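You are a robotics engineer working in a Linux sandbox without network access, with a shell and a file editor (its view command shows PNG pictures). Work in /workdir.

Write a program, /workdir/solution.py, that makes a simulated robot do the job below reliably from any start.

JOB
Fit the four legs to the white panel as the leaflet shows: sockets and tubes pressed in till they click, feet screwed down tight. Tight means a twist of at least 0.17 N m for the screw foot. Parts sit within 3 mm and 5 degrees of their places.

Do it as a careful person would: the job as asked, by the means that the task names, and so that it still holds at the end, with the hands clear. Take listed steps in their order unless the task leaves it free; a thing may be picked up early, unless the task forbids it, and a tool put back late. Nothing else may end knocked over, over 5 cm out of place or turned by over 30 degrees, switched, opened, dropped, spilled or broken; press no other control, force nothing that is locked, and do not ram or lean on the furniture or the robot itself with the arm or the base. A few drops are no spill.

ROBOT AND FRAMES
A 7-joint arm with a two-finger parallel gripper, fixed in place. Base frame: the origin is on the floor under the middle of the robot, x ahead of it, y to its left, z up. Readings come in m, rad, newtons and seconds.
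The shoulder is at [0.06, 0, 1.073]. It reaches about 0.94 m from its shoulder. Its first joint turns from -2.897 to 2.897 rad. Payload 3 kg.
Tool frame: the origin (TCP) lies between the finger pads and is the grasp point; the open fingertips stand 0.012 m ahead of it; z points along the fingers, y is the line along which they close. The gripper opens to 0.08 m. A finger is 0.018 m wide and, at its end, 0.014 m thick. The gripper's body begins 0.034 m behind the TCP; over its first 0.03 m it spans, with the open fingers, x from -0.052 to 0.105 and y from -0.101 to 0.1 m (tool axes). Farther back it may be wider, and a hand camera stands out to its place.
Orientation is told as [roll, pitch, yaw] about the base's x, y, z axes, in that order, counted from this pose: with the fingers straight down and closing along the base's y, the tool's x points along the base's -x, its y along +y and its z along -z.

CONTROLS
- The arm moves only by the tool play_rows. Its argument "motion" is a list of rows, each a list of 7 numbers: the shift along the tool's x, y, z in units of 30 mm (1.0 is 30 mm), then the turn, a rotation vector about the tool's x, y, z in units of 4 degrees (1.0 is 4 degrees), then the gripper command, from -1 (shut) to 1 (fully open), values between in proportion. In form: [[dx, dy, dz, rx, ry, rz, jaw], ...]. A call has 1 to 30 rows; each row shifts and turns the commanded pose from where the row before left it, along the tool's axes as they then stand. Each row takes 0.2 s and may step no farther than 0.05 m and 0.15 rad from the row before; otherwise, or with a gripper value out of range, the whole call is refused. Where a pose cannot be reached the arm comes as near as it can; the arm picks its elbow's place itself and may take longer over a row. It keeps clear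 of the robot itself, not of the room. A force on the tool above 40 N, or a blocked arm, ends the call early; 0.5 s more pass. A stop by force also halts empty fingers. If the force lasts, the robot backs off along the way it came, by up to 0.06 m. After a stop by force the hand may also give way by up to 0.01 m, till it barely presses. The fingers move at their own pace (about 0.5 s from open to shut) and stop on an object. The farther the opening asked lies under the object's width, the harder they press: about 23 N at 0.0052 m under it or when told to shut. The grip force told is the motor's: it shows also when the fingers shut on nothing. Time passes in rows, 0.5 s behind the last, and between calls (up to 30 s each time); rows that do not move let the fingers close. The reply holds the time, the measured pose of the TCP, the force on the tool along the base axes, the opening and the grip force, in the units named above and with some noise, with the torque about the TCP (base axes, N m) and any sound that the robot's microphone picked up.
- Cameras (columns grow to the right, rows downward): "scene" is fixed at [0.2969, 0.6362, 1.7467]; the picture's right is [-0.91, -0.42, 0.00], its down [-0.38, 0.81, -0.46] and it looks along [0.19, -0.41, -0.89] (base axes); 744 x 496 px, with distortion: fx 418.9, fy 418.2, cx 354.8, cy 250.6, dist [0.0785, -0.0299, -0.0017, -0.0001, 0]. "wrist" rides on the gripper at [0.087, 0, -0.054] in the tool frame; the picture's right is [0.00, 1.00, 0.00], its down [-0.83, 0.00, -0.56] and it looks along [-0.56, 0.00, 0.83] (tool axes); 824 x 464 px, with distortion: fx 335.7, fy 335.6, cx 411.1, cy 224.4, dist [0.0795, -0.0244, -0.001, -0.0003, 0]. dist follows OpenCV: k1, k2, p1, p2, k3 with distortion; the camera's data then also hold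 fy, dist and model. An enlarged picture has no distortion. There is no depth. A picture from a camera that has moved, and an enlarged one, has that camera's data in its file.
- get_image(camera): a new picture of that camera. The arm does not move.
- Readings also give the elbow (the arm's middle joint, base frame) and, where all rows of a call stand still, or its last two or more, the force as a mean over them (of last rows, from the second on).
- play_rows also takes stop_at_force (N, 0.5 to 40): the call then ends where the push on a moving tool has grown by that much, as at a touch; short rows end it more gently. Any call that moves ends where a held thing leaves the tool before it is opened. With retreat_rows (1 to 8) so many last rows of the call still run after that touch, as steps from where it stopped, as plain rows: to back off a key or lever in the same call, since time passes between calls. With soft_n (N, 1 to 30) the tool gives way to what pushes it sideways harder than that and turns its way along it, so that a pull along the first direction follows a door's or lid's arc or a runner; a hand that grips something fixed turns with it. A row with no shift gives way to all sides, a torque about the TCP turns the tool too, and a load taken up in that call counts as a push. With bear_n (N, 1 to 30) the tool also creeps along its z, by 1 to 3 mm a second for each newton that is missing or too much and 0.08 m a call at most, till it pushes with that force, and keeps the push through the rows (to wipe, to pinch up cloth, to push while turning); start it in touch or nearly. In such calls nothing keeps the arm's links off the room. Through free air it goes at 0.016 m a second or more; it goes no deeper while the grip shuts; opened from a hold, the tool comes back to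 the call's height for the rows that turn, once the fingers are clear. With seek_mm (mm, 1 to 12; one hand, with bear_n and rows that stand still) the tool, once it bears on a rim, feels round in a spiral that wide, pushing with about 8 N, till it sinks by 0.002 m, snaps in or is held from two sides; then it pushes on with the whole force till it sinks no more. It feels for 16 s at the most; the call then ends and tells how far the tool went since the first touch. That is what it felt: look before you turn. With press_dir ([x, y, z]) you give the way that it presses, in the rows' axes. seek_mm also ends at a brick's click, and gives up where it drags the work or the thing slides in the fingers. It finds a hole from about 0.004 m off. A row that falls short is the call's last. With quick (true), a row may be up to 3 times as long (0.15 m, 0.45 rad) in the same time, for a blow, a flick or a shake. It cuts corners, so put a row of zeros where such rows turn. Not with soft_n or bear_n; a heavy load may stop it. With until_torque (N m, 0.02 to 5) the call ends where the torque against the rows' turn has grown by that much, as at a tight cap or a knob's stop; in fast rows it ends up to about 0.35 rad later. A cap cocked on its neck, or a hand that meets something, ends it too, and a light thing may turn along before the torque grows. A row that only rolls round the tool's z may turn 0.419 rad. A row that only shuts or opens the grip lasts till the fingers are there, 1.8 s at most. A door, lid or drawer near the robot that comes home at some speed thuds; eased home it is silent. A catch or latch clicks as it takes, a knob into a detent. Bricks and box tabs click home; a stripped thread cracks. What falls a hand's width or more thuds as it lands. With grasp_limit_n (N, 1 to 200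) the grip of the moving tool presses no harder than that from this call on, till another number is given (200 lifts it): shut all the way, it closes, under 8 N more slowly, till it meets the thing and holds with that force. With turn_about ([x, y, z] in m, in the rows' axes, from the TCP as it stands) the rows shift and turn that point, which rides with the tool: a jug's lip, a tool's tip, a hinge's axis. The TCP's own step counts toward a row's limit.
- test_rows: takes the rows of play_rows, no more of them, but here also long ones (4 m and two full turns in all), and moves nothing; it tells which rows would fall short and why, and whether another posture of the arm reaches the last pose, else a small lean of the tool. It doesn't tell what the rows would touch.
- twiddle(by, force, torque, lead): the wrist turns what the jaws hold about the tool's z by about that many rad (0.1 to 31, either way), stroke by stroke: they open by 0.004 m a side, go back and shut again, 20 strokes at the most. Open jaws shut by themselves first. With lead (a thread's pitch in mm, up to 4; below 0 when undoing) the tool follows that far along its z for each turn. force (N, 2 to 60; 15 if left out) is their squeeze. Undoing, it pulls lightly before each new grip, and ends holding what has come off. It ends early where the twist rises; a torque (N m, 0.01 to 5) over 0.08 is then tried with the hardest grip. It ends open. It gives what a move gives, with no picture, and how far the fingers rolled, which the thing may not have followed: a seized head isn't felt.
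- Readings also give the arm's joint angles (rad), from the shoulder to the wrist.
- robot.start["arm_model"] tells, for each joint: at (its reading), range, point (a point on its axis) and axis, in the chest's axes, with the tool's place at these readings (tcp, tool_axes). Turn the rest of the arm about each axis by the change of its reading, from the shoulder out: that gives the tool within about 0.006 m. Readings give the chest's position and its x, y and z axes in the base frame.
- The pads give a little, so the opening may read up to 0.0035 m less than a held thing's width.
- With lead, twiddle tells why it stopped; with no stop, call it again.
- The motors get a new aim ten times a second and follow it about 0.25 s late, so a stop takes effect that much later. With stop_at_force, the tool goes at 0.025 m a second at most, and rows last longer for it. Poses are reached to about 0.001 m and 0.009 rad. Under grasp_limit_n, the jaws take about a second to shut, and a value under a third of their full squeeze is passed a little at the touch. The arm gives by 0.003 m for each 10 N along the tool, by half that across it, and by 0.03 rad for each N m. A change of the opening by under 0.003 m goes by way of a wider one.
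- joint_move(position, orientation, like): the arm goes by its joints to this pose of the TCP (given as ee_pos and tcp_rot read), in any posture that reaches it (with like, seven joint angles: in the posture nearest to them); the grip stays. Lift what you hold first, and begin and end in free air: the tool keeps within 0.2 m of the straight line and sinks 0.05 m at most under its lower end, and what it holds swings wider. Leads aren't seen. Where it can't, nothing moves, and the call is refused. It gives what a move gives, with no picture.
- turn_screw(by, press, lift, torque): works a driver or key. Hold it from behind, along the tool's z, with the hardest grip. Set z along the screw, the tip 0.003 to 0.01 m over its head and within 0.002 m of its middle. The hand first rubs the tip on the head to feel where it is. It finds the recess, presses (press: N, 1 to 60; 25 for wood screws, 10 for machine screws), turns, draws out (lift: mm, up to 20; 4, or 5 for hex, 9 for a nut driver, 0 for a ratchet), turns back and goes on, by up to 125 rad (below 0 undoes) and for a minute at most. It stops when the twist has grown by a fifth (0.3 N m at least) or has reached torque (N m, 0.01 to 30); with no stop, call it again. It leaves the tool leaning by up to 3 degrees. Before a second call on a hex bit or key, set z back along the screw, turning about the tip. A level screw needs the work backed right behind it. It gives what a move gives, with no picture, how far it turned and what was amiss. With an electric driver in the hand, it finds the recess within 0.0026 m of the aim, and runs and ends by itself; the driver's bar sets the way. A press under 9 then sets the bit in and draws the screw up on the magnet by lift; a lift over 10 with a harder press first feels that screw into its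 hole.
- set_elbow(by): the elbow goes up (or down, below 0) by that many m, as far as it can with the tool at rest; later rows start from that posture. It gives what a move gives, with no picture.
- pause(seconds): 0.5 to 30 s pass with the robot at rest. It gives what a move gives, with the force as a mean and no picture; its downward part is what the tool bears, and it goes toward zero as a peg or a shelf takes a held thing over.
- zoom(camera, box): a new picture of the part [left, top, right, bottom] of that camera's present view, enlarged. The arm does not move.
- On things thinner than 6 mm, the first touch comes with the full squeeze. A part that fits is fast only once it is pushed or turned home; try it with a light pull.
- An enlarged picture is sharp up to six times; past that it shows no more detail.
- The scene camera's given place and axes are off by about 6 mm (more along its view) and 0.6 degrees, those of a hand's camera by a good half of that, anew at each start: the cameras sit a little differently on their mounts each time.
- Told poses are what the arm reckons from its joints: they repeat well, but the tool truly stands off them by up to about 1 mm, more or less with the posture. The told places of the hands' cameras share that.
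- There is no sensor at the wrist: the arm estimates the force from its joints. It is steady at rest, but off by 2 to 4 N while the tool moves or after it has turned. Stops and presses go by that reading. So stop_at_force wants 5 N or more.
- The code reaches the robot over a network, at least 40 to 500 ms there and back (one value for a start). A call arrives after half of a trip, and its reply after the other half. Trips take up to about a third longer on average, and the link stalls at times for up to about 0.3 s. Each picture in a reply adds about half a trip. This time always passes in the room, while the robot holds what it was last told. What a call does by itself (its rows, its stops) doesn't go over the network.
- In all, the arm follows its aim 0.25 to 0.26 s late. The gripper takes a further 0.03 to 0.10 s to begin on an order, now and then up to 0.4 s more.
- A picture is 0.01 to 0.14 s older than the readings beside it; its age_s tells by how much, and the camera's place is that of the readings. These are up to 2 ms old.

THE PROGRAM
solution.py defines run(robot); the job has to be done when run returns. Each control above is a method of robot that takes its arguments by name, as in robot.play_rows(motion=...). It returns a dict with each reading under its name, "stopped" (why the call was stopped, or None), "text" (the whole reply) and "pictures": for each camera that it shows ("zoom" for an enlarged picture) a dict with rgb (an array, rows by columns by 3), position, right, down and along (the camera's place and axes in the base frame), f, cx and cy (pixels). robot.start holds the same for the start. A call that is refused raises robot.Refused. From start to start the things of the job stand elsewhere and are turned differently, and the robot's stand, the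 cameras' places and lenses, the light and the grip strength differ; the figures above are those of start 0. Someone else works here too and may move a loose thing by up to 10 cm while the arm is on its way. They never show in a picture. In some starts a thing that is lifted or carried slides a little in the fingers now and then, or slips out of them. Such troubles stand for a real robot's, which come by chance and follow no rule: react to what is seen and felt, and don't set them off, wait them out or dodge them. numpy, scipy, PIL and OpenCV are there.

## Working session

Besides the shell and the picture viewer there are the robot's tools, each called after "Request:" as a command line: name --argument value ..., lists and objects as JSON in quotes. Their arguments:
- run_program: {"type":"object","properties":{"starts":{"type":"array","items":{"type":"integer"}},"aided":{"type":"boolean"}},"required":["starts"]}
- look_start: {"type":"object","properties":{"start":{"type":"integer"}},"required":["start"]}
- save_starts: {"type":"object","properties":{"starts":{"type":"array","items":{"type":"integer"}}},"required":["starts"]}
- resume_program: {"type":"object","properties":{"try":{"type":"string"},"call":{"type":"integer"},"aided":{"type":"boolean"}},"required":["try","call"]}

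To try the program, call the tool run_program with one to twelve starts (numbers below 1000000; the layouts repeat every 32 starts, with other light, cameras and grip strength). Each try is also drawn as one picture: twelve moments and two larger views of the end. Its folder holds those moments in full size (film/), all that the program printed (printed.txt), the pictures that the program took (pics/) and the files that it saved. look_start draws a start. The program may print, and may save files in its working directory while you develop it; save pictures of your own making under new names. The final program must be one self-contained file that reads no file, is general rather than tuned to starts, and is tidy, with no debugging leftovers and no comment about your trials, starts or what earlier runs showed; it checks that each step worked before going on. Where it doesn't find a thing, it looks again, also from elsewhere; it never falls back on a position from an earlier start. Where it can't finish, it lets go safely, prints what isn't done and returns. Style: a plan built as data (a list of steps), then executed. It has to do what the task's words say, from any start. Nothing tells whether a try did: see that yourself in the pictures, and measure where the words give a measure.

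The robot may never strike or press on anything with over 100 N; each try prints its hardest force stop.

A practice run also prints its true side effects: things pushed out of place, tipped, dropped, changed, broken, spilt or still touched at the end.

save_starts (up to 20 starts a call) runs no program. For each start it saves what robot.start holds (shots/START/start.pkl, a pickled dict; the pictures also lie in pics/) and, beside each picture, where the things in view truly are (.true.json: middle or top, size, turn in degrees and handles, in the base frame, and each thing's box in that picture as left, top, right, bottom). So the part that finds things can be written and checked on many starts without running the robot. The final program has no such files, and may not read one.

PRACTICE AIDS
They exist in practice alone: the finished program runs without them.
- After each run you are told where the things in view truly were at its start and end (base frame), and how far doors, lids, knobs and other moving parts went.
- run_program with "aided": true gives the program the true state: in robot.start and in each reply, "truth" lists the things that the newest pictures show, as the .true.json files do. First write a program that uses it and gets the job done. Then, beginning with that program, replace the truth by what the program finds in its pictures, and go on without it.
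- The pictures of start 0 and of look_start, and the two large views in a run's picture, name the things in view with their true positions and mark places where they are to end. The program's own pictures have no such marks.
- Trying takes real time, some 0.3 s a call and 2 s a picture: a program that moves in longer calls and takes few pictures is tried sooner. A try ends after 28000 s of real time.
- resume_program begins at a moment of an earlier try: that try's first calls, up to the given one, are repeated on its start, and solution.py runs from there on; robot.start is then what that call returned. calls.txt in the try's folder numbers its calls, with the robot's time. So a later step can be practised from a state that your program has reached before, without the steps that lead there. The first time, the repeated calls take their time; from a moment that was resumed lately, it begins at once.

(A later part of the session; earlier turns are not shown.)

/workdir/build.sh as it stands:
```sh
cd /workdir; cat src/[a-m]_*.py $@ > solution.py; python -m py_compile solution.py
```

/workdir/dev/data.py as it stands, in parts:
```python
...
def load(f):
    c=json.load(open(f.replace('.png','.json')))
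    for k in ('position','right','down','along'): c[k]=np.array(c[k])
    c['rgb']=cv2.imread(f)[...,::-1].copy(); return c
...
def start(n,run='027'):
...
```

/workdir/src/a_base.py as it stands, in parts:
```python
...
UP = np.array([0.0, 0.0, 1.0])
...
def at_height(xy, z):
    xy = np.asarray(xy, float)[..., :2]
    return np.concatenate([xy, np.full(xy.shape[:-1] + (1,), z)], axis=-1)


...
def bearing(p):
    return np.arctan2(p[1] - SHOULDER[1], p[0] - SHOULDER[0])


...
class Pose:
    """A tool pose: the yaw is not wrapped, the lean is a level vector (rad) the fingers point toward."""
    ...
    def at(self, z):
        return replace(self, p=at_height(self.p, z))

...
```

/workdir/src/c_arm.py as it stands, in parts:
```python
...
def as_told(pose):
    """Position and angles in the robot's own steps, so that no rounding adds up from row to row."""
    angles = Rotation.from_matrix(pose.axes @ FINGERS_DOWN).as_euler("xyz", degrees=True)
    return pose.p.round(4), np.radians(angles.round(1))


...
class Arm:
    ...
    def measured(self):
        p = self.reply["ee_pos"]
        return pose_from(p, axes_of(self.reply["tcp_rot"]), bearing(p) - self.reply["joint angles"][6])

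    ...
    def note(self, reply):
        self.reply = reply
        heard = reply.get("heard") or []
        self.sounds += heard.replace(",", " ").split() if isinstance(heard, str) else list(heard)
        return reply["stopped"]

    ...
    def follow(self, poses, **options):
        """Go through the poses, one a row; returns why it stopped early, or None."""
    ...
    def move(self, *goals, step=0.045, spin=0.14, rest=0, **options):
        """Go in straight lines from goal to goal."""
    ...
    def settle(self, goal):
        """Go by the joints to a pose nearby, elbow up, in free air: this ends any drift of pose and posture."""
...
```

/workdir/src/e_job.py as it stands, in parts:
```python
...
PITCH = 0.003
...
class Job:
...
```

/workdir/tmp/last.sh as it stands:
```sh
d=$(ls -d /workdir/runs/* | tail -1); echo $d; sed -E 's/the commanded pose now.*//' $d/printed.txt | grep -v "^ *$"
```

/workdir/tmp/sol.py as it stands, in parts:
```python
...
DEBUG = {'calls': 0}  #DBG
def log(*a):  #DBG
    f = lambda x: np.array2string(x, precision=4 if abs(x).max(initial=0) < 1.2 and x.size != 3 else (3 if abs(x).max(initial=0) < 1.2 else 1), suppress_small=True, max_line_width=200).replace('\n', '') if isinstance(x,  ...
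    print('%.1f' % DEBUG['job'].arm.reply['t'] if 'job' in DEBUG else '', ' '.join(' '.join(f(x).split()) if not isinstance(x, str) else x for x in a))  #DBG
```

```bash
cd /workdir && bash tmp/last.sh | cut -c1-200; cat dev/kin0.py; for n in 044 045 046 047 048; do d=runs/${n}_start1; echo "=== $d"; awk '/^def run\(robot\)/{c++} c>=2' $d/solution.py; sed -E 's/the commanded pose now.*//' $d/printed.txt | grep -v "^ *$" | head -30 | cut -c1-200; done | head -170
```

```text
/workdir/runs/049_start1
.0035
  x -5 -5 -5 -5 -5 -5 -5 -5 -5 -5 -4 -5 -4 -5 -5 -4
  y -4 -3 -4 -4 -3 -4 -3 -3 -3 -3 -4 -3 -4 -3 -3 -3
  z -3 -3 -3 -3 -3 -3 -3 -3 -3 -3 -3 -3 -3 -3 -3 -3
  yaw 3 -2 1 5 0 4 -2 2 -2 -5 -1 -4 1 -2 -6 0
  ez 1302 1302 1302 1302 1302 1302 1302 1302 1302 1302 1302 1302 1302 1302 1302 1302
23.9 [0.21, 0.29, 1.0732] [1.349, 1.573, -1.576, 1.758, 1.567, 1.576, -1.408] [-0.4 0.7 0.2] None
.02
  x -4 -3 -3 -3 -3 -3 -3 -4 -3 -3 -3 -3 -3 -3 -2 -2
  y -1 -1 0 0 1 2 2 1 2 2 2 2 2 2 2 2
  z -1 0 -1 2 1 1 1 1 2 2 2 2 2 2 3 3
  yaw 3 0 0 -2 1 3 1 1 0 -2 3 -2 -5 0 -2 2
  ez 1081 1088 1096 1103 1103 1103 1103 1110 1110 1110 1111 1111 1112 1112 1113 1113
.05
  x -2 -2 -3 -2 -2 -2 -2 -2 -3 -3 -2 -2 -2 -4 -1 -1
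  y 2 2 3 2 2 2 2 2 1 0 0 0 -1 0 -2 -1
  z 3 3 2 3 3 3 3 3 -5 -4 -4 -4 -4 -5 -4 -4
  yaw -2 4 -2 1 2 0 1 2 -4 0 0 -6 -2 -3 3 -2
  ez 1114 1114 1110 1111 1111 1111 1112 1112 1109 1110 1111 1112 1113 1111 1112 1113
.14 soft
  x -1 -1 -2 -2 -2 -3 -3 -3 -3 -3 -2 -2 -2 0 1 -2 9 2 -1 -1 -1 -1 -1 -1
  y 0 0 1 2 2 2 2 3 3 3 3 4 7 -3 1 1 2 -6 -4 -5 -2 -2 4 4
  z -4 -4 -4 -4 -4 -4 -5 -5 -5 -5 -4 -4 -3 -5 6 2 0 -1 -1 -4 -1 -5 0 -3
  yaw 2 1 0 -4 -2 -1 -3 -4 -5 -2 -1 -4 2 -1 2 0 1 4 -2 0 1 5 1 2
  ez 1114 1115 1116 1117 1118 1119 1120 1120 1121 1122 1123 1123 1127 1131 1135 1138 1142 1146 1149 1153 1157 1161 1166 1170
.14 torque
  x -1 -1 0 0 -2 0 0 1 2 2 3 3 -2 -2 1 1 2 0 3 4 3 1 -2 2
  y 3 3 1 2 1 0 0 0 4 -1 -1 -2 -7 -2 -1 3 1 -1 -1 -2 1 2 -3 -2
  z -1 -1 0 0 -2 -1 -1 4 -7 -5 -5 -4 -5 -3 -1 -2 1 0 2 1 1 -1 -2 0
  yaw -3 -1 -3 -4 -3 -1 -1 -2 -3 -1 -5 -4 2 6 0 3 3 4 4 0 3 3 2 2
  ez 1165 1164 1160 1160 1155 1155 1155 1150 1149 1145 1145 1141 1145 1149 1148 1152 1152 1156 1156 1160 1160 1164 1165 1169
.14
  x 1 2 4 5 0 2 -2 -1 0 -3 -5 -4 -5 -6 3 -5 -4 -4 2 6 2 1 -1 0
  y -2 -2 -3 -3 -3 2 -2 -1 1 -3 -1 0 0 4 4 -2 2 1 -1 0 2 1 4 -2
  z 1 1 4 -2 -3 -2 -1 1 6 -4 0 0 -1 -2 2 3 0 8 6 -8 2 2 0 1
  yaw -3 1 2 -4 0 -1 -2 3 -4 -1 -5 -2 4 2 2 3 1 1 2 3 -1 3 6 2
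  ez 1165 1165 1160 1159 1159 1154 1154 1150 1150 1145 1145 1141 1145 1145 1149 1149 1153 1157 1156 1160 1160 1164 1165 1169
class Kin:
    def __init__(s,start):
        m=start['arm_model']; s.q0=np.array(m['at']); s.pt=np.array(m['point']); s.ax=np.array(m['axis']); s.ax/=np.linalg.norm(s.ax,axis=1)[:,None]
        s.tcp=np.array(m['tcp']); s.R=Rot.from_matrix(np.array(m['tool_axes']).T).as_matrix(); s.base=np.array(start['chest position']); s.rng=np.array(m['range'])
    def fk(s,q):
        R=np.eye(3); t=np.zeros(3); A=[];P=[]
        for i in range(7):
            A.append(R@s.ax[i]); P.append(R@s.pt[i]+t)
            Q=Rot.from_rotvec(s.ax[i]*(q[i]-s.q0[i])).as_matrix()
            t=t+R@(s.pt[i]-Q@s.pt[i]); R=R@Q
        p=R@s.tcp+t; A=np.array(A)
        return p+s.base,R@s.R,np.r_[np.cross(A,p-np.array(P)).T,A.T]
    def ik(s,p,R,q):
        q=np.array(q,float)
        for k in range(30):
            p0,R0_,J=s.fk(q); e=np.r_[p-p0,Rot.from_matrix(R@R0_.T).as_rotvec()]
            q+=np.linalg.pinv(J)@e
        return q
=== runs/044_start1
def run(robot):
    job, arm, leg = setup(robot, (0.6759, 0.1782))
    b = bearing(leg.p); arm.opening = 0.06
    start = on_head(leg, 0, 0).shifted(np.array([0, 0.003, 0]))
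    job.travel(start.at(0.906)); job.go(start, step=0.005); land(job, start, 0.0003)
    job.go(arm.aim, rest=3)
    for w in np.arange(0.0548, 0.049, -0.0002):
        arm.grip(0.058, squeeze=7, rows=1); arm.note(robot.pause(seconds=1)); idle = arm.force; p0 = arm.p
        arm.grip(w, squeeze=7, rows=1); arm.note(robot.pause(seconds=1))
        log(w, (p0 - start.p)[1] * 1000, (arm.p - p0) * 1000, arm.force - idle, arm.width, arm.reply['grip_force'], arm.sounds)
        if arm.sounds: break
    print(' ' * 3000)
406.3   land [0. 0.7] [0.003, 0.0, 0.003]
408.2   land [ 0.1 -0.6] [0.003, -0.002, -0.002]
410.1   land [0.2 0.1] [0.003, 0.0, 0.003]
418.0 0.0548 0.1 [ 0.1 -0.2 0. ] [ 0.06 -0.06 -0.04] 0.0548 0.1 []
423.9 0.0546 0 [ 0. -0.1 0. ] [0.18 0.04 0.15] 0.0548 0.4 []
430.2 0.0544 -0.1 [0. 0. 0.] [-0.05 -0.44 0.19] 0.055 0.4 []
435.5 0.0542 -0.1 [ 0. -0.2 0.1] [-0. -1.3 0.3] 0.0541 0.3 []
442.1 0.054 0.3 [ 0. -0.3 0. ] [-0.2 -1.2 -0.3] 0.0546 0.4 []
447.9 0.0538 0.1 [ 0.1 -0.5 0.1] [ 0.2 -1.2 0.3] 0.0539 1 []
454.6 0.0536 -0.4 [ 0. -0.1 0. ] [-0.18 -0.34 0.78] 0.0539 0.8 []
460.6 0.0534 -0.5 [ 0. -0.1 0. ] [ 0.14 -1.04 0.06] 0.0539 0 []
466.1 0.0532 -0.2 [ 0. -0.4 0. ] [-0.4 -1.7 0.2] 0.0535 0.8 []
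472.4 0.053 -0.2 [ 0. -0.3 0. ] [-0.38 -0.31 0.19] 0.0541 0.4 []
478.4 0.0528 -0.4 [ 0. -0.5 0.1] [ 0.09 -1.14 -0.2 ] 0.0528 1.1 []
484.5 0.0526 0 [ 0. -0.1 0.1] [ 0.05 -0.56 0.44] 0.0526 0 ['pop']
=== runs/045_start1
def run(robot):
    job = Job(robot); DEBUG['job'] = job; arm = job.arm
    P = Pose(np.array([0.676, 0.178, 0.87]), 3.0)
    arm.move(P.at(1.0), P); arm.settle(P); arm.move(P, rest=3)
    def series(name, yaws, **kw):
        E = []
        for y in yaws:
            g = replace(P, yaw=y); t = arm.reply['t']
            arm.follow([g], **kw); m = arm.measured()
            E.append(np.r_[(m.p - P.p) * 1e4, m.lean[:2] * 1000, (m.yaw - g.yaw) * 1000, (arm.reply['t'] - t) * 10, np.array(arm.reply['joint angles']) * 1000])
        E = np.array(E)
        print(name)
        for n, row in zip('x y z lx ly yaw t q1 q2 q3 q4 q5 q6 q7'.split(), E.T.round().astype(int)):
            if n in ('x', 'y', 'z', 'lx', 'ly', 'q3'): print(' ', n, *row)
        print('  t', E[:, 6].mean())
    tri = lambda step, n: [3.0 - step * k for k in list(range(1, n + 1)) + list(range(n - 1, -1, -1))]
    series('.41', tri(0.41, 10))
    series('.28', tri(0.28, 14))
    series('.2', tri(0.2, 14))
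    series('.14', tri(0.14, 14))
    series('.05', tri(0.05, 16))
    series('.012', tri(0.012, 20))
    print(' ' * 3000)
.41
  x -5 1 -5 -6 2 -6 -2 -1 0 1 2 -7 -6 1 1 -2 -5 3 -4 -1
  y 1 5 -5 1 4 -4 2 -4 -3 -1 -1 2 2 -1 2 6 -2 0 -2 3
  z -1 3 1 3 -2 5 5 -1 5 -2 8 -3 1 2 6 0 0 -2 5 -1
  lx 3 4 0 0 0 1 0 -4 -3 3 -4 -6 -4 2 2 2 -4 0 0 2
  ly 2 3 -2 2 4 3 4 -1 0 -2 0 -3 -3 1 -1 -2 -3 3 0 -2
  q3 -101 -164 -260 -319 -380 -471 -532 -625 -684 -764 -682 -602 -545 -459 -403 -319 -232 -180 -96 -12
  t 9.55
.28
  x 1 0 1 0 -2 -3 -4 1 0 5 -2 -1 5 4 -4 0 -8 -3 -4 -2 -2 -4 0 3 -4 5 4 3
  y 1 4 2 0 -7 -2 -1 -10 3 3 4 0 3 5 2 -1 -2 -3 3 3 2 3 5 2 2 -1 2 1
  z 2 3 4 2 2 1 -1 3 -4 0 -1 1 -1 -3 -4 1 -2 0 -2 1 -1 -3 4 2 0 -3 -3 -2
  lx 1 0 1 2 -4 3 4 4 4 3 4 4 1 3 2 2 2 2 3 -3 -3 0 0 1 2 3 -3 -1
  ly 2 3 4 5 2 -1 0 -1 0 1 0 1 0 0 -1 -1 -2 -2 -2 0 -2 2 -2 -3 -2 -5 -2 -4
  q3 -89 -131 -173 -215 -291 -335 -379 -422 -492 -534 -576 -618 -689 -730 -674 -620 -590 -534 -476 -415 -386 -326 -271 -215 -185 -127 -66 -38
  t 9.428571428571429
.2
  x 4 5 6 3 -3 -3 -5 -1 -3 -3 -3 -4 2 -1 4 0 -5 -6 -4 -1 0 5 0 4 3 3 -8 -2
  y -1 -3 -5 -4 0 0 -1 8 1 -2 3 3 4 2 -8 0 -1 6 1 -1 5 1 5 2 -6 -4 1 2
  z 0 1 2 3 5 6 -4 1 1 2 4 2 2 3 4 -1 1 -4 -3 -7 5 2 2 3 0 -1 -1 -3
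  lx -1 -3 -3 -1 -2 -3 -2 3 4 3 3 3 3 2 2 3 2 2 2 -5 -4 -4 -1 0 0 1 2 3
  ly -2 -1 0 2 4 3 5 -2 -1 -2 0 -1 -1 0 1 -1 -2 -4 -3 1 0 -3 2 0 -3 -3 -3 -3
  q3 -68 -98 -129 -159 -218 -248 -276 -312 -342 -400 -429 -459 -489 -518 -506 -464 -424 -382 -342 -328 -288 -248 -204 -164 -124 -84 -72 -30
  t 9.571428571428571
.14
  x -1 -1 1 1 5 6 4 6 1 0 0 0 3 2 2 -3 5 -2 -1 0 3 0 0 0 0 -1 0 0
  y 0 3 -3 0 1 0 1 1 3 -1 -2 -2 -7 8 3 -6 -3 3 4 2 -7 3 2 1 2 4 0 0
  z -2 -1 0 1 4 4 -4 -1 1 2 1 1 3 3 1 3 -3 -1 0 0 4 -1 -1 -2 -2 -3 -4 -4
  lx 3 3 3 1 1 1 0 2 2 2 1 1 1 -2 -2 4 2 3 4 3 2 3 3 2 3 3 2 2
  ly -2 -3 -2 -1 -1 -1 0 1 0 2 2 3 3 -3 -5 2 4 2 3 1 3 2 3 2 1 1 -1 0
=== runs/046_start1
def run(robot):
    job, arm, leg = setup(robot, (0.6759, 0.1782))
    b = bearing(leg.p); arm.opening = 0.056
    start = on_head(leg, b + 0.8, 0)
    job.travel(start.at(0.906)); job.go(start, step=0.005); land(job, start, 0.00015)
    job.go(arm.aim, rest=3); idle = arm.force; p0 = start.p
    def rep(*s): log(*s, (arm.p - p0) * 1000, arm.force - idle, arm.reply['tcp_rot'], arm.reply['joint angles'], arm.width, arm.sounds)
    rep('at')
    arm.grip(0, squeeze=4, rows=5); rep('g')
    for by in (0.5, 1, 2, 4, 4, 4):
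        r = robot.twiddle(by=by, force=5, lead=3); arm.note(r); rep(by, r.get('fingers rolled'), r.get('strokes'), r['stopped'])
        if arm.sounds: break
    log(truth(job, leg))
    print(' ' * 3000)
408.0   land [0.2 0. ] [0.003, -0.002, 1.078]
410.0   land [0.1 0.2] [0.002, -0.002, 1.082]
411.9   land [0.1 0.2] [0.002, 0.0, 1.084]
413.9   land [-0.3 0.4] [0.002, 0.0, 1.086]
415.8   land [-0.2 0.3] [0.0, 0.002, 1.086]
417.7   land [0.1 0.1] [0.0, 0.002, 1.082]
419.1 at [ 0.1 0.1 -0.1] [0. 0. 0.] [0.0, 0.002, 1.082] [0.14, 0.539, 0.154, 1.859, -0.117, 0.754, -0.726] 0.0557 []
421.2 g [ 0. 0.1 -0.1] [-0.31 0.27 0.25] [0.0, 0.002, 1.084] [0.14, 0.539, 0.154, 1.859, -0.117, 0.754, -0.726] 0.0488 []
426.8 0.5 0.506 1 None [ 0. 0.1 -0.3] [-1.04 1.2 -0.3 ] [0.0, 0.002, 0.583] [0.22, 0.534, 0.066, 1.861, -0.051, 0.75, -0.271] 0.0739 []
434.3 1 0.995 1 None [ 0. -0.1 -0.9] [-2.1 2.4 -1. ] [0.002, 0.002, -0.421] [0.382, 0.536, -0.108, 1.861, 0.086, 0.749, 0.646] 0.0739 []
451.8 2 2.007 3 None [-0.2 -0.6 -1.8] [-1.8 3.4 -1.6] [-0.005, 0.005, -1.37] [0.527, 0.555, -0.267, 1.855, 0.209, 0.764, 1.517] 0.0739 []
457.2 4 0.524 1 it has come off its thread and is still held [-0.2 -0.8 -2.1] [-0.9 3.3 -2.1] [-0.007, 0.005, -1.894] [0.609, 0.569, -0.356, 1.854, 0.286, 0.771, 1.991] 0.0488 ['pop']
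457.2 [('tube', -34.0, 0.851), ('cket', -90.0, 0.784), ('foot', 40.0, 0.874)]
=== runs/047_start1
def run(robot):
    job = Job(robot); DEBUG['job'] = job; arm = job.arm
    for xy in ((0.676, 0.178), (0.42, -0.1)):
        P = Pose(at_height(xy, 0.90), 2.6)
        arm.move(P.at(1.0), P); arm.settle(P); arm.move(P, rest=3)
        def rep(*s): log(*s, (arm.p - P.p) * 1000, arm.reply['tcp_rot'], arm.reply['joint angles'], arm.width, arm.sounds)
        rep('at')
        for by in (1, 1, 1, 1, -1, -1, -1, -1, 1.3, 1.6, -2, 4, 6):
            try: r = robot.twiddle(by=by, force=5, lead=3 * np.sign(by))
            except robot.Refused as e: print(e); continue
            arm.note(r); rep(by, r.get('fingers rolled'), r.get('strokes'), r['stopped'])
        arm.aim = arm.measured()
    print(r['text'][-300:])
    print(' ' * 3000)
7.5 at [-0.2 -0.3 -0.2] [0.0, -0.003, 2.602] [0.393, 0.487, -0.12, 1.855, 0.08, 0.808, -2.372] 0.0801 []
14.5 1 0 0 the jaws are shut, and hold nothing [-0.2 -0.3 -0.2] [0.0, -0.003, 2.602] [0.393, 0.487, -0.12, 1.855, 0.08, 0.806, -2.372] 0 []
16.8 1 0 0 the jaws are shut, and hold nothing [-0.2 -0.3 -0.2] [0.0, -0.003, 2.602] [0.393, 0.487, -0.12, 1.855, 0.08, 0.806, -2.372] 0 []
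19.0 1 0 0 the jaws are shut, and hold nothing [-0.2 -0.3 -0.2] [0.0, -0.003, 2.602] [0.393, 0.487, -0.12, 1.855, 0.08, 0.808, -2.372] 0 []
21.2 1 0 0 the jaws are shut, and hold nothing [-0.2 -0.3 -0.2] [0.0, -0.003, 2.602] [0.393, 0.487, -0.12, 1.855, 0.08, 0.808, -2.372] 0 []
23.4 -1 0 0 the jaws are shut, and hold nothing [-0.2 -0.3 -0.2] [0.0, -0.003, 2.602] [0.393, 0.487, -0.12, 1.855, 0.08, 0.806, -2.372] 0 []
25.8 -1 0 0 the jaws are shut, and hold nothing [-0.2 -0.3 -0.2] [0.0, -0.003, 2.602] [0.393, 0.487, -0.12, 1.855, 0.08, 0.806, -2.372] 0 []
28.1 -1 0 0 the jaws are shut, and hold nothing [-0.2 -0.3 -0.2] [0.0, -0.003, 2.602] [0.393, 0.487, -0.12, 1.855, 0.08, 0.806, -2.372] 0 []
30.3 -1 0 0 the jaws are shut, and hold nothing [-0.2 -0.3 -0.2] [0.0, -0.003, 2.602] [0.393, 0.487, -0.12, 1.855, 0.08, 0.806, -2.372] 0 []
32.5 1.3 0 0 the jaws are shut, and hold nothing [-0.2 -0.3 -0.2] [0.0, -0.003, 2.602] [0.393, 0.487, -0.12, 1.855, 0.08, 0.806, -2.372] 0 []
34.7 1.6 0 0 the jaws are shut, and hold nothing [-0.2 -0.3 -0.2] [0.0, -0.003, 2.602] [0.393, 0.487, -0.12, 1.855, 0.08, 0.806, -2.372] 0 []
37.0 -2 0 0 the jaws are shut, and hold nothing [-0.2 -0.3 -0.2] [0.0, -0.003, 2.602] [0.393, 0.487, -0.12, 1.855, 0.08, 0.806, -2.372] 0 []
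39.2 4 0 0 the jaws are shut, and hold nothing [-0.2 -0.3 -0.2] [0.0, -0.003, 2.602] [0.393, 0.487, -0.12, 1.855, 0.08, 0.806, -2.372] 0 []
41.4 6 0 0 the jaws are shut, and hold nothing [-0.2 -0.3 -0.2] [0.0, -0.003, 2.602] [0.393, 0.487, -0.12, 1.855, 0.08, 0.808, -2.372] 0 []
47.4 at [-0.3 -0.2 -0.1] [0.0, 0.004, 2.595] [-0.202, -0.187, -0.075, 2.808, -0.031, 0.517, -2.845] 0.0801 []
54.5 1 0 0 the jaws are shut, and hold nothing [-0.3 -0.3 -0.2] [0.0, 0.003, 2.602] [-0.201, -0.187, -0.077, 2.808, -0.031, 0.517, -2.85] 0 []
56.7 1 0 0 the jaws are shut, and hold nothing [-0.3 -0.3 -0.2] [0.0, 0.003, 2.602] [-0.201, -0.187, -0.077, 2.808, -0.031, 0.517, -2.85] 0 []
59.0 1 0 0 the jaws are shut, and hold nothing [-0.3 -0.3 -0.2] [0.0, 0.003, 2.602] [-0.201, -0.187, -0.077, 2.808, -0.031, 0.517, -2.85] 0 []
61.2 1 0 0 the jaws are shut, and hold nothing [-0.3 -0.2 -0.2] [0.0, 0.003, 2.602] [-0.201, -0.187, -0.077, 2.808, -0.031, 0.517, -2.85] 0 []
63.4 -1 0 0 the jaws are shut, and hold nothing [-0.3 -0.3 -0.2] [0.0, 0.003, 2.602] [-0.201, -0.187, -0.077, 2.808, -0.031, 0.517, -2.85] 0 []
65.6 -1 0 0 the jaws are shut, and hold nothing [-0.3 -0.3 -0.2] [0.0, 0.003, 2.602] [-0.201, -0.187, -0.077, 2.808, -0.031, 0.517, -2.85] 0 []
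67.9 -1 0 0 the jaws are shut, and hold nothing [-0.3 -0.3 -0.2] [0.0, 0.003, 2.602] [-0.201, -0.187, -0.077, 2.808, -0.031, 0.517, -2.85] 0 []
70.1 -1 0 0 the jaws are shut, and hold nothing [-0.3 -0.3 -0.2] [0.0, 0.003, 2.602] [-0.201, -0.187, -0.077, 2.808, -0.031, 0.517, -2.85] 0 []
72.3 1.3 0 0 the jaws are shut, and hold nothing [-0.3 -0.2 -0.2] [0.0, 0.003, 2.602] [-0.201, -0.187, -0.077, 2.808, -0.031, 0.517, -2.85] 0 []
74.6 1.6 0 0 the jaws are shut, and hold nothing [-0.3 -0.2 -0.2] [0.0, 0.003, 2.602] [-0.201, -0.187, -0.077, 2.808, -0.031, 0.517, -2.85] 0 []
76.8 -2 0 0 the jaws are shut, and hold nothing [-0.3 -0.3 -0.2] [0.0, 0.003, 2.602] [-0.201, -0.187, -0.077, 2.808, -0.031, 0.517, -2.85] 0 []
79.0 4 0 0 the jaws are shut, and hold nothing [-0.3 -0.3 -0.2] [0.0, 0.003, 2.602] [-0.201, -0.187, -0.077, 2.808, -0.031, 0.517, -2.85] 0 []
81.3 6 0 0 the jaws are shut, and hold nothing [-0.3 -0.3 -0.2] [0.0, 0.003, 2.602] [-0.201, -0.187, -0.077, 2.808, -0.031, 0.517, -2.85] 0 []
th: 0.0
grip_force: 2.8
=== runs/048_start1
def run(robot):
    job = Job(robot); DEBUG['job'] = job; arm = job.arm
    for xy in ((0.697, 0.349), (0.44, -0.189)):
        P = Pose(at_height(xy, 0.775), bearing(xy) + 2.6); arm.opening = 0.07
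        arm.move(arm.aim.at(1.0), P.at(0.95), P.at(0.8)); arm.settle(P.at(0.8)); arm.move(P, rest=3)
        def rep(*s): log(*s, (arm.p - P.p) * 1000, arm.measured().lean[:2] * 1000, arm.reply['tcp_rot'][2], arm.reply['joint angles'], arm.width, arm.sounds)
        rep('at')
        for by in (1, 1, 1, 1, -1, -1, -1, -1, 1.2, 1.4, -2, 4, 6):
            try: r = robot.twiddle(by=by, force=5, lead=0.5 * np.sign(by))
            except robot.Refused as e: print(e); continue
            arm.note(r); rep(by, r.get('fingers rolled'), r.get('strokes'), r['stopped'])
        arm.aim = arm.measured()
    print(r['text'][-300:])
    print(' ' * 3000)
```

```bash
cd /workdir && cat > tmp/e.py <<'EOF'
def run(robot):
    job = Job(robot); DEBUG['job'] = job; arm = job.arm
    P = Pose(np.array([0.676, 0.178, 0.868]), 3.3)
    arm.move(P.at(1.0), P); arm.settle(P); arm.move(P, rest=3)
    Q = lambda: np.degrees(arm.reply['joint angles']) * 10
    def rep(name, q0):
        m = arm.measured()
        print(name, 't%.1f' % arm.reply['t'], ((m.p - P.p) * 1e4).round().astype(int), 'ez', round(arm.reply['elbow'][2] * 1000), (Q() - q0).round().astype(int))
    def elbow(z):
        arm.note(robot.set_elbow(by=z - arm.reply['elbow'][2])); rep('elbow', 0)
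    def back(): arm.move(P, spin=0.41)
    for z, step, per, kw in ((1.073, 0.41, 1, {}), (1.073, 0.41, 11, {}), (1.073, 0.41, 1, dict(soft_n=30)), (1.073, 0.41, 11, dict(soft_n=30)),
                             (1.073, 0.14, 11, dict(soft_n=30)), (1.073, 0.14, 11, {}), (1.073, 0.44, 10, dict(quick=True)), (1.03, 0.41, 1, {}), (1.11, 0.41, 1, {})):
        print('--', z, step, per, kw)
        try:
            elbow(z)
            n = int(4.6 / step); ys = [replace(P, yaw=P.yaw - step * (k + 1)) for k in range(n)]
            for k in range(0, n, per):
                q0 = Q(); arm.follow(ys[k:k + per], **kw); rep('  ', q0)
        except robot.Refused as e: print(e)
        q0 = Q(); back(); rep('back', q0)
    print(' ' * 3000)
EOF
bash build.sh src/x_screw.py tmp/e.py
```

```text
(no output)
```

Request:
run_program --starts '[1]' --aided true

```text
start 1: the program ran to its end; ended at 121 s after 74 calls; force stops 0; side effects: none; picture: runs/050_start1/film.png
truly, at the start (base frame, m): leg socket middle [0.498, 0.498, 0.758], turned -14.0 degrees; leg tube middle [0.65, -0.367, 0.784], turned 4.0 degrees; screw foot middle [0.633, -0.475, 0.756], turned 21.0 degrees; leg socket middle [0.716, 0.484, 0.758], turned 97.0 degrees; leg tube middle [0.728, -0.341, 0.784], turned -26.0 degrees; screw foot middle [0.531, -0.194, 0.756], turned 174.0 degrees; leg socket middle [0.697, 0.349, 0.758], turned 83.0 degrees; leg tube middle [0.815, -0.154, 0.784], turned -96.0 degrees; screw foot middle [0.454, -0.366, 0.756], turned -66.0 degrees; leg socket middle [0.475, 0.362, 0.758], turned 152.0 degrees; leg tube middle [0.641, -0.26, 0.784], turned -145.0 degrees; screw foot middle [0.44, -0.189, 0.756], turned -14.0 degrees
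truly, at the end (base frame, m): leg tube middle [0.65, -0.367, 0.784], turned 4.0 degrees; screw foot middle [0.633, -0.475, 0.756], turned 21.0 degrees; leg tube middle [0.728, -0.341, 0.784], turned -26.0 degrees; screw foot middle [0.531, -0.194, 0.756], turned 174.0 degrees; leg socket middle [0.697, 0.349, 0.758], turned 83.0 degrees; leg tube middle [0.815, -0.154, 0.784], turned -96.0 degrees; screw foot middle [0.454, -0.366, 0.756], turned -66.0 degrees; leg socket middle [0.475, 0.362, 0.758], turned 152.0 degrees; leg tube middle [0.641, -0.26, 0.784], turned -145.0 degrees; screw foot middle [0.44, -0.189, 0.756], turned -14.0 degrees; bottom panel middle [0.596, 0.05, 0.749], turned -90.0 degrees; leaflet middle [0.861, 0.115, 0.873], turned -88.0 degrees
```

```bash
cd /workdir && bash tmp/last.sh | cut -c1-200
```

```text
/workdir/runs/050_start1
-- 1.073 0.41 1 {}
elbow t11.8 [ 5 -5 -1] ez 1081 [ -451   883   890  1007  -885   886 -1333]
   t12.7 [-6  1  4] ez 1114 [  5 -73 -49   3  61 -60 235]
   t13.6 [-5 -1  2] ez 1118 [  1  -9  -6  -1   8  -6 233]
   t14.6 [3 0 0] ez 1122 [  2  -9  -8  -1   9  -9 231]
   t15.5 [3 1 5] ez 1127 [  1 -10  -6   0   9  -7 235]
   t16.4 [3 2 4] ez 1130 [  2  -8  -6   0   8  -7 234]
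   t17.4 [ 5 -2  2] ez 1135 [  1 -11  -8   0  10 -11 232]
   t18.3 [ 5 -5 -3] ez 1140 [  2 -12  -9   1  11 -11 235]
   t19.3 [4 2 4] ez 1146 [  2 -13  -9   1  11 -11 235]
   t20.2 [-5 -3  2] ez 1152 [  1 -13  -9   3  12 -11 231]
   t21.1 [-2  6  3] ez 1157 [  4 -13 -11   0  11 -12 232]
   t23.5 [  3 -14  -9] ez 1222 [  61 -160 -139   14  162 -133  177]
back t27.2 [-5  1  5] ez 1140 [  -71   199   169   -14  -198   166 -2520]
-- 1.073 0.41 11 {}
elbow t28.6 [1 5 5] ez 1075 [ -450   896   900  1007  -897   898 -1332]
   t32.1 [ -3 -13  -7] ez 1222 [  81 -342 -267   19  325 -285 2513]
back t35.0 [ 2 -5  0] ez 1139 [  -71   200   167   -15  -200   162 -2532]
-- 1.073 0.41 1 {'soft_n': 30}
elbow t36.3 [ 0 -2  3] ez 1073 [ -451   901   903  1008  -900   902 -1334]
   t37.3 [ 0  0 -5] ez 1080 [  1 -16 -12  -1  13 -13 238]
   t38.4 [1 0 0] ez 1082 [ -1  -4  -2   1   3  -4 234]
   t39.4 [ 4 -1 -1] ez 1084 [  1  -5  -4   0   4  -5 235]
   t40.4 [ 3 -1  1] ez 1087 [  0  -6  -3  -1   6  -4 237]
   t41.4 [-3  5  2] ez 1090 [  0  -6  -4   1   5  -5 233]
   t42.5 [0 4 1] ez 1093 [  0  -7  -5   0   5  -6 234]
   t43.5 [1 4 0] ez 1096 [  1  -7  -5   0   5  -6 236]
   t44.5 [0 4 1] ez 1099 [  0  -7  -5   0   7  -6 237]
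   t45.5 [ 2  3 -2] ez 1102 [  1  -6  -4   0   5  -4 232]
   t46.5 [ 1  4 -1] ez 1106 [  1  -9  -6   0   8  -8 234]
   t47.5 [ 0  4 -3] ez 1107 [  0  -3  -3   0   3  -2 169]
back t50.5 [-2  9  2] ez 1103 [   -2     9     7     1    -7     4 -2591]
-- 1.073 0.41 11 {'soft_n': 30}
elbow t51.6 [-2  8  1] ez 1077 [ -451   892   897  1008  -892   894 -1398]
   t55.5 [ 1  5 -1] ez 1187 [  44 -251 -185    8  227 -210 2547]
back t58.5 [-3  3  1] ez 1118 [  -39   160   122    -6  -151   133 -2558]
-- 1.073 0.14 11 {'soft_n': 30}
elbow t59.7 [-2  4  0] ez 1081 [ -450   883   891  1008  -886   887 -1399]
   t62.6 [-3  4  2] ez 1112 [  3 -69 -47   2  60 -59 880]
   t65.6 [ 1  2 -1] ez 1151 [ 15 -87 -64   1  78 -73 869]
   t68.3 [-1  1  3] ez 1194 [  27 -101  -79    9   97  -86  778]
back t71.2 [-3  6  2] ez 1123 [  -39   164   126   -10  -155   139 -2537]
-- 1.073 0.14 11 {}
elbow t72.5 [-3  4  0] ez 1070 [ -451   907   907  1008  -907   909 -1398]
   t75.5 [-2  3 -2] ez 1127 [   8 -126  -87    2  108 -108  877]
   t78.4 [1 6 2] ez 1146 [  9 -43 -31   0  40 -36 874]
   t81.1 [ 1  6 -3] ez 1170 [ 13 -55 -43   3  52 -46 791]
back t84.2 [1 3 1] ez 1113 [  -25   130    96    -5  -118   108 -2549]
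-- 1.073 0.44 10 {'quick': True}
elbow t85.4 [-2  2 -2] ez 1073 [ -451   902   903  1008  -901   904 -1399]
   t88.2 [-2  6  2] ez 1201 [  55 -294 -218   12  266 -247 2480]
back t91.1 [ 1  4 -1] ez 1128 [  -47   170   133    -9  -161   140 -2492]
-- 1.03 0.41 1 {}
elbow t92.6 [-1  2 -2] ez 1037 [ -447   981   958  1010  -970   970 -1401]
   t93.5 [-2  1  5] ez 1078 [ -2 -91 -62  -3  77 -73 239]
   t94.5 [1 9 3] ez 1110 [  2 -72 -50   3  62 -67 234]
   t95.4 [ 3  5 -1] ez 1114 [  1  -7  -6  -1   7  -7 232]
   t96.3 [-1  5  1] ez 1118 [  1  -9  -5   1   7  -5 237]
   t97.2 [0 6 4] ez 1121 [  2  -8  -6  -3  12  -7 233]
   t98.2 [-2  1 -2] ez 1124 [ -1  -8  -6   3   3  -7 231]
   t99.2 [ 0 -1 -1] ez 1130 [  2 -11  -7   0  10  -9 235]
   t100.1 [1 4 1] ez 1134 [  2 -10  -8   0   9 -10 236]
   t101.0 [3 1 5] ez 1140 [  2 -14  -9   1  11  -9 229]
   t102.0 [6 0 5] ez 1145 [  2 -11  -8  -1  11 -10 232]
   t102.9 [ 2  4 -4] ez 1151 [  4 -14 -11   1  12 -11 237]
back t105.9 [-3  2 -3] ez 1105 [  -16   105    75    -2   -92    88 -2582]
-- 1.11 0.41 1 {}
elbow t106.9 [-3  2  1] ez 1105 [ -448   830   855  1008  -840   843 -1402]
   t107.8 [-2  1  5] ez 1108 [  1  -7  -5   0   6  -4 239]
   t108.8 [-1  0  5] ez 1111 [  1  -5  -4   0   5  -5 235]
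   t109.7 [ 5 -1  0] ez 1114 [  1  -7  -5  -2   8  -7 230]
   t110.6 [ 4 -3  1] ez 1118 [  1  -9  -6   1   7  -8 235]
   t111.5 [ 4  3 -4] ez 1120 [  0  -7  -6   0   6  -7 234]
   t112.5 [ 4  5 -1] ez 1124 [  1  -8  -6   1   7  -8 235]
   t113.4 [ 4  2 -4] ez 1128 [  1  -9  -6   1   7  -7 236]
   t114.3 [6 4 1] ez 1133 [  2 -11  -8   0  10 -11 232]
   t115.3 [-5  7  3] ez 1138 [  1 -12  -7   3   9  -8 233]
   t116.4 [ 0  4 -2] ez 1144 [  3 -14 -11   0  12 -12 233]
   t117.5 [ 1  5 -3] ez 1150 [  3 -12  -9   0  11 -10 236]
back t120.5 [3 2 6] ez 1104 [  -15   103    74    -4   -91    88 -2581]
```

```bash
cd /workdir && ls dev tmp shots | head -120; python - <<'EOF'
import pickle,glob
s=pickle.load(open('shots/1/start.pkl','rb')); print(s['arm_model']); print([k for k in s])
print(glob.glob('runs/0[34]*/*.pkl')+glob.glob('runs/0[34]*/*.np*'))
EOF
awk '/^def run\(robot\)/{c++} c>=2' runs/036_start1/solution.py; head -c 3000 runs/036_start1/printed.txt
```

```text
dev:
base0.py
data.py
exp2.py
exp_head.py
kin0.py
off.py

shots:
0
1
10
11
12
13
14
15
16
17
18
19
2
20
21
22
23
24
25
26
27
28
29
3
30
31
4
5
6
7
8
9

tmp:
a.png
b.png
cal.py
cal1.npy
e.py
far.py
hand.py
last.sh
m0.png
m1.png
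mont.py
sol.py
stat.py
stat2.py
t1.py
t2.py
t3.py
{'at': [1.02835, -0.05044, 0.01047, 2.15531, 0.00087, 1.03533, 1.03882], 'range': [[-2.86234, 2.86234], [-1.72788, 1.72788], [-2.86234, 2.86234], [0.10472, 3.03687], [-2.86234, 2.86234], [-0.57596, 3.12414], [-3.64774, 2.07694]], 'point': [[0.06, 0.0, 0.0], [0.06, 0.0, 0.0], [0.0518, -0.0137, 0.3156], [0.0935, 0.0573, 0.3198], [0.2825, 0.3784, 0.1953], [0.2825, 0.3784, 0.1953], [0.3273, 0.4544, 0.0885]], 'axis': [[0.0, 0.0, 1.0], [-0.8565, 0.5162, 0.0], [-0.0261, -0.0433, 0.9987], [-0.8619, 0.5072, -0.0005], [0.4368, 0.7418, -0.5089], [-0.8616, 0.5076, 0.0003], [0.0005, 0.0014, -1.0]], 'slides': [False, False, False, False, False, False, False], 'tcp': [0.3273, 0.4545, -0.0115], 'tool_axes': [[-1.0, 0.0003, -0.0005], [0.0003, 1.0, 0.0014], [0.0005, 0.0014, -1.0]]}
['stopped', 'text', 't', 'ee_pos', 'tcp_rot', 'wrist_force', 'moment', 'width', 'grip_force', 'joint angles', 'elbow', 'chest position', 'chest axes', 'pictures', 'arm_model']
[]
def run(robot):
    job = Job(robot); DEBUG['job'] = job; arm = job.arm
    P = Pose(np.array([0.676, 0.178, 0.87]), 0.3)
    arm.move(P.at(1.0), P); arm.settle(P); arm.move(P, rest=3)
    def series(name, poses, **kw):
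        E = []
        for g in poses:
            arm.follow([g], **kw); m = arm.measured()
            E.append(np.r_[(m.p - P.p) * 1e4, (m.yaw - g.yaw) * 1000, np.array(arm.reply['joint angles']) * 1000])
        E = np.array(E); E[:, 4:] -= E[0, 4:]
        print(name)
        for n, row in zip('x y z yaw q1 q2 q3 q4 q5 q6 q7'.split(), E.T.round().astype(int)):
            if n in ('x', 'y', 'z', 'yaw', 'q1', 'q3'): print(n, *row)
    series('y', [P.shifted(np.array([0, 0.0001 * k, 0])) for k in list(range(1, 21)) + list(range(19, -1, -1))])
    series('roll.02', [replace(P, yaw=0.3 - 0.02 * k) for k in range(1, 31)])
    series('roll.1', [replace(P, yaw=-0.3 + 0.1 * k) for k in range(1, 31)])
    series('rollsoft', [replace(P, yaw=2.7 - 0.1 * k) for k in range(1, 25)], soft_n=30)
    series('ysoft', [P.shifted(np.array([0, 0.0001 * k, 0])) for k in list(range(1, 21))], soft_n=30)
    print(' ' * 3000)
y
x 0 0 0 -2 -2 -2 -2 -2 -2 -2 -2 -2 -2 -2 -2 -2 -6 -2 -2 -2 -2 -3 -2 -2 -3 -2 -3 -2 -2 -3 -2 -2 -3 0 -1 -1 -1 -1 -1 2
y -6 -6 -6 9 8 9 9 9 9 9 9 8 9 8 9 8 21 13 13 13 13 13 13 13 13 13 13 13 13 13 13 13 13 5 8 8 8 8 8 -6
z -3 -3 -3 -2 -2 -2 -2 -2 -2 -2 -2 -2 -2 -2 -2 -2 -2 -2 -2 -2 -2 -2 -2 -2 -2 -2 -2 -2 -2 -2 -2 -2 -2 -1 -1 -1 -1 -1 -1 -1
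yaw 0 0 0 0 0 0 0 0 0 0 0 0 0 0 0 0 0 0 0 0 0 0 0 0 0 0 0 0 0 0 0 0 0 0 0 0 0 0 0 0
q1 0 0 0 2 2 2 2 2 2 2 2 2 2 2 2 2 4 2 2 2 2 2 2 2 2 2 2 2 2 2 2 2 2 2 2 2 2 2 2 0
q3 0 0 0 2 2 2 2 2 2 2 2 2 2 2 2 2 2 2 2 2 2 2 2 2 2 2 2 2 2 2 2 2 2 2 2 2 2 2 2 2
roll.02
x 2 2 2 -6 -5 -5 -5 0 2 2 2 3 3 3 3 3 4 4 4 4 5 4 5 5 5 5 5 3 4 4
y -5 -6 -6 -1 -1 0 -1 10 2 2 1 0 0 0 0 0 -1 -1 -2 -1 -2 -2 -2 -2 -3 -3 -3 -4 -4 -4
z -1 -1 -1 -4 -2 -2 -2 0 -1 -1 -1 -1 -1 -1 -1 -2 -1 -1 -1 -1 -1 -2 -2 -2 -2 -2 -3 0 -1 0
yaw 2 0 3 -2 2 3 0 -3 1 3 0 -1 2 -3 2 5 3 4 1 4 0 2 0 2 -3 0 3 0 2 -2
q1 0 3 5 10 12 15 19 22 26 28 31 35 38 42 43 47 50 52 56 59 63 66 70 71 75 78 80 85 87 90
q3 0 -3 -7 -10 -14 -17 -21 -24 -28 -29 -35 -38 -40 -45 -47 -50 -54 -57 -61 -64 -68 -71 -75 -78 -82 -85 -89 -92 -96 -99
roll.1
x 3 3 3 2 2 1 2 -5 0 -4 2 5 4 5 4 3 1 1 2 2 2 -3 -3 -1 -1 0 1 1 0 1
y -2 0 -2 3 2 6 4 -4 7 -3 4 -3 1 -1 0 5 -5 1 -2 -1 0 4 5 6 3 3 -5 -3 2 0
z -3 -3 5 0 -1 -2 -2 -4 7 4 6 2 2 2 -4 -3 -2 2 4 5 6 5 1 4 4 6 -1 1 2 1
yaw 3 4 5 -2 4 -1 2 -3 1 2 0 -1 0 -2 1 0 -2 1 2 0 3 0 0 3 -5 -3 -2 3 4 5
q1 0 -17 -35 -51 -68 -84 -103 -120 -136 -155 -171 -190 -206 -227 -244 -260 -279 -295 -314 -330 -353 -365 -382 -400 -415 -435 -426 -443 -459 -476
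q3 0 17 36 54 73 92 110 129 146 166 185 202 221 242 262 281 298 317 337 354 377 392 412 431 448 468 455 474 494 513
rollsoft
x 0 1 1 1 2 2 2 2 3 2 2 2 2 3 2 2 -3 4 0 5 4 6 -5 5
y 1 -6 -1 -3 -5 -4 -5 -3 -6 -2 -3 1 -1 -3 -6 -8 -4 -4 5 -3 2 -5 5 -3
z -1 1 3 3 2 3 2 2 2 2 2 -2 -3 -3 -5 -5 -4 -4 3 0 0 1 0 3
yaw -3 -1 -2 6 -3 0 0 -1 -2 -4 2 1 0 2 -1 -2 2 -1 -1 -6 2 -8 1 -3
q1 0 14 35 47 63 79 95 108 126 142 156 171 189 203 218 234 250 271 286 300 316 332 348 363
q3 0 -17 -36 -50 -69 -85 -103 -118 -137 -153 -169 -186 -204 -219 -237 -254 -270 -291 -307 -324 -340 -359 -375 -392
ysoft
x 4 4 4 4 4 -5 -4 -4 -4 -4 -4 1 1 1 1 1 1 -11 -10 -11
y 0 0 0 0 0 6 6 6 6 6 6 15 14 14 14 14 14 19 19 19
z 3 3 3 3 3 3 3 3 3 3 3 0 0 0 0 0 0 1 2 2
yaw 0 0 0 0 0 0 0 0 0 0 0 0 0 0 0 0 0 0 0 0
q1 0 0 0 0 0 2 2 2 2 2 2 2 2 2 2 2 2 4 4 4
q3 0 0 0 0 0 1 1 1 1 1 1 1 1 1 1 1 1 1 1 1
                                                                                                                                                                                                                                                                                                                                                                                                                                                                                                                                                                                                        
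```

```bash
cd /workdir && cat > tmp/e.py <<'EOF'
def run(robot):
    job = Job(robot); DEBUG['job'] = job; arm = job.arm
    for xy, steps in (((0.676, 0.178), (0.14, 0.28, 0.41)), ((0.40, -0.1), (0.14, 0.41))):
        P = Pose(at_height(xy, 0.87), bearing(xy) + 1)
        arm.move(arm.aim.at(1.0), P.at(1.0), P)
        like = np.array(arm.reply['joint angles']); like[[0, 1, 2, 4, 5]] = [bearing(xy) + 1.1, 1.4, -1.5, 1.5, 1.5]
        p, a = as_told(P); arm.note(robot.joint_move(position=p.tolist(), orientation=a.tolist(), like=like.tolist())); log(arm.reply['joint angles'], arm.reply['elbow'])
        P = replace(P, yaw=P.yaw + arm.reply['joint angles'][6] + 3.3)
        for step in steps:
            arm.move(P, spin=0.41); ez = arm.reply['elbow'][2]
            arm.note(robot.set_elbow(by=1.108 - ez)); log(step, ez, arm.reply['joint angles'], arm.reply['elbow'], (arm.p - P.p) * 1e3)
            E = []
            for k in range(1, int(5 / step) + 1):
                g = Pose(P.p - (UP * PITCH * step * k / 6.283 if step < 0.15 else 0), P.yaw - step * k)
                arm.follow([g]); m = arm.measured()
                E.append(np.r_[(m.p - g.p) * 1e4, m.lean[:2] * 1000, arm.reply['elbow'][2] * 1000 - 1073])
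            for n, row in zip('x y z lx ly ez'.split(), np.array(E).T.round().astype(int)): print(' ', n, *row)
    print(' ' * 3000)
EOF
bash build.sh src/x_screw.py tmp/e.py
```

```text
(no output)
```

Request:
run_program --starts '[1]' --aided true

```text
start 1: the program ran to its end; ended at 138 s after 125 calls; force stops 0; side effects: none; picture: runs/051_start1/film.png
truly, at the start (base frame, m): leg socket middle [0.498, 0.498, 0.758], turned -14.0 degrees; leg tube middle [0.65, -0.367, 0.784], turned 4.0 degrees; screw foot middle [0.633, -0.475, 0.756], turned 21.0 degrees; leg socket middle [0.716, 0.484, 0.758], turned 97.0 degrees; leg tube middle [0.728, -0.341, 0.784], turned -26.0 degrees; screw foot middle [0.531, -0.194, 0.756], turned 174.0 degrees; leg socket middle [0.697, 0.349, 0.758], turned 83.0 degrees; leg tube middle [0.815, -0.154, 0.784], turned -96.0 degrees; screw foot middle [0.454, -0.366, 0.756], turned -66.0 degrees; leg socket middle [0.475, 0.362, 0.758], turned 152.0 degrees; leg tube middle [0.641, -0.26, 0.784], turned -145.0 degrees; screw foot middle [0.44, -0.189, 0.756], turned -14.0 degrees
truly, at the end (base frame, m): leg socket middle [0.498, 0.498, 0.758], turned -14.0 degrees; leg tube middle [0.65, -0.367, 0.784], turned 4.0 degrees; screw foot middle [0.633, -0.475, 0.756], turned 21.0 degrees; leg tube middle [0.728, -0.341, 0.784], turned -26.0 degrees; screw foot middle [0.531, -0.194, 0.756], turned 174.0 degrees; leg socket middle [0.697, 0.349, 0.758], turned 83.0 degrees; leg tube middle [0.815, -0.154, 0.784], turned -96.0 degrees; screw foot middle [0.454, -0.366, 0.756], turned -66.0 degrees; leg socket middle [0.475, 0.362, 0.758], turned 152.0 degrees; leg tube middle [0.641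, -0.26, 0.784], turned -145.0 degrees; screw foot middle [0.44, -0.189, 0.756], turned -14.0 degrees; bottom panel middle [0.596, 0.05, 0.749], turned -90.0 degrees
```

```bash
cd /workdir && bash tmp/last.sh | cut -c1-200
```

```text
/workdir/runs/051_start1
6.7 [1.335, 1.358, -1.433, 1.761, 1.388, 1.398, -1.679] [0.2119, 0.2841, 1.1292]
9.4 0.14 1.15 [1.342, 1.429, -1.482, 1.759, 1.449, 1.459, -3.307] [0.211, 0.2872, 1.1099] [-0.1 0. 0.2]
  x -2 -1 -3 0 -1 -1 0 1 1 0 1 1 -3 -2 -2 -2 0 -2 -2 1 1 0 0 0 0 1 0 3 2 -1 1 0 3 3 2
  y 0 1 1 1 1 2 0 -1 -1 1 0 1 1 -1 2 0 2 2 3 1 1 2 2 3 3 3 2 3 -1 1 1 1 0 -2 -1
  z 2 2 2 -2 1 4 2 4 3 5 1 2 -3 1 1 3 2 -1 0 4 3 3 3 5 1 3 3 -1 -4 -2 -1 -1 0 -1 0
  lx -2 -2 -3 0 0 -1 -1 -2 -2 -2 -2 -1 -2 0 0 -2 1 -1 0 2 2 2 3 3 3 3 2 4 3 2 3 4 3 3 4
  ly 1 1 2 3 3 2 2 2 2 2 2 3 3 3 3 3 3 2 2 0 1 2 1 1 1 0 1 0 0 1 0 0 0 -1 -2
  ez 39 35 36 33 35 31 33 44 45 41 42 43 39 40 36 38 34 35 36 31 32 34 35 36 37 33 35 31 32 43 44 45 40 41 38
46.7 0.28 1.173 [1.344, 1.426, -1.48, 1.759, 1.443, 1.454, -3.304] [0.2111, 0.287, 1.1111] [-0.1 0.3 -0.1]
  x 2 1 0 -2 -6 -6 3 1 1 -1 2 2 -5 -4 -4 0 1
  y -1 -1 0 -3 0 1 -6 -5 -3 0 -5 -3 0 2 0 1 1
  z -1 -2 -1 6 3 3 2 1 1 3 1 3 -7 -5 -3 -4 0
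  lx 0 -3 -4 -2 -3 -2 -1 -2 1 2 1 1 3 4 4 3 1
  ly -4 -3 -2 2 2 3 3 2 3 2 3 3 1 0 -1 -3 -3
  ez 33 32 30 43 40 38 36 38 33 30 43 44 38 36 38 32 31
66.9 0.41 1.152 [1.342, 1.419, -1.475, 1.759, 1.438, 1.45, -3.304] [0.2109, 0.2871, 1.1131] [-0.1 0. 0.2]
  x -1 1 -1 -2 -2 -1 0 0 -2 -1 2 -2
  y 2 0 1 -2 -2 -4 -4 -2 0 1 -3 -1
  z 1 2 1 1 2 -1 5 3 1 -4 -4 -1
  lx -2 1 0 -1 1 1 -2 -1 -5 -5 -2 1
  ly 2 3 2 3 1 4 -5 -4 -2 -2 -4 2
  ez 37 33 31 28 26 39 35 32 30 27 38 36
86.1 [1.536, 1.344, -1.588, 2.742, 1.466, 1.365, -1.909] [0.1529, 0.305, 1.1449]
88.9 0.14 1.165 [1.531, 1.47, -1.585, 2.74, 1.518, 1.484, -3.309] [0.155, 0.3112, 1.1061] [-0.3 -0.1 0. ]
  x -1 -1 -1 -2 -2 -1 -2 -1 -2 -2 -2 -2 -1 -1 -1 -1 -1 -1 -2 4 2 3 4 5 2 1 0 -1 -1 0 -2 -2 -2 -2 -3
  y -2 -4 -5 -3 -2 -2 -1 -3 0 -2 -2 -3 -3 -4 -3 -3 -4 -4 -3 5 0 1 2 1 -5 -4 -4 -4 -3 -5 -4 -4 -3 -3 -3
  z 2 3 4 -5 -1 1 1 2 2 4 3 5 0 0 1 2 2 3 3 3 4 6 5 5 -5 -3 -2 -1 -2 0 0 0 1 2 1
  lx 1 1 2 2 3 3 2 6 3 4 4 4 4 4 4 3 3 2 2 2 1 -1 -1 -1 -2 -2 -2 -2 -3 -3 -3 -3 -4 -4 -4
  ly 3 2 2 3 1 0 1 1 1 1 0 -1 -1 -1 -2 -2 -2 -3 -4 -4 -2 -3 -3 -3 -2 -2 -2 -1 -1 -1 0 0 0 0 1
  ez 54 55 51 52 48 49 46 47 44 45 41 42 39 49 49 50 45 46 43 44 40 42 39 49 49 50 46 46 44 45 41 42 39 40 41
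126.2 0.41 1.209 [1.532, 1.443, -1.585, 2.738, 1.508, 1.457, -3.307] [0.1549, 0.3099, 1.114] [ 0.2 0.1 -0.1]
  x 3 4 5 5 3 3 5 5 5 5 4 3
  y 0 2 1 1 0 -2 -2 -2 -1 0 0 -1
  z -1 -1 0 -1 0 0 1 1 0 -1 -1 0
  lx 0 -2 0 0 0 0 1 0 -2 -3 -4 -3
  ly 0 1 0 0 0 0 -1 0 -2 -2 -1 -1
  ez 37 55 51 47 44 40 38 57 52 49 45 42
```

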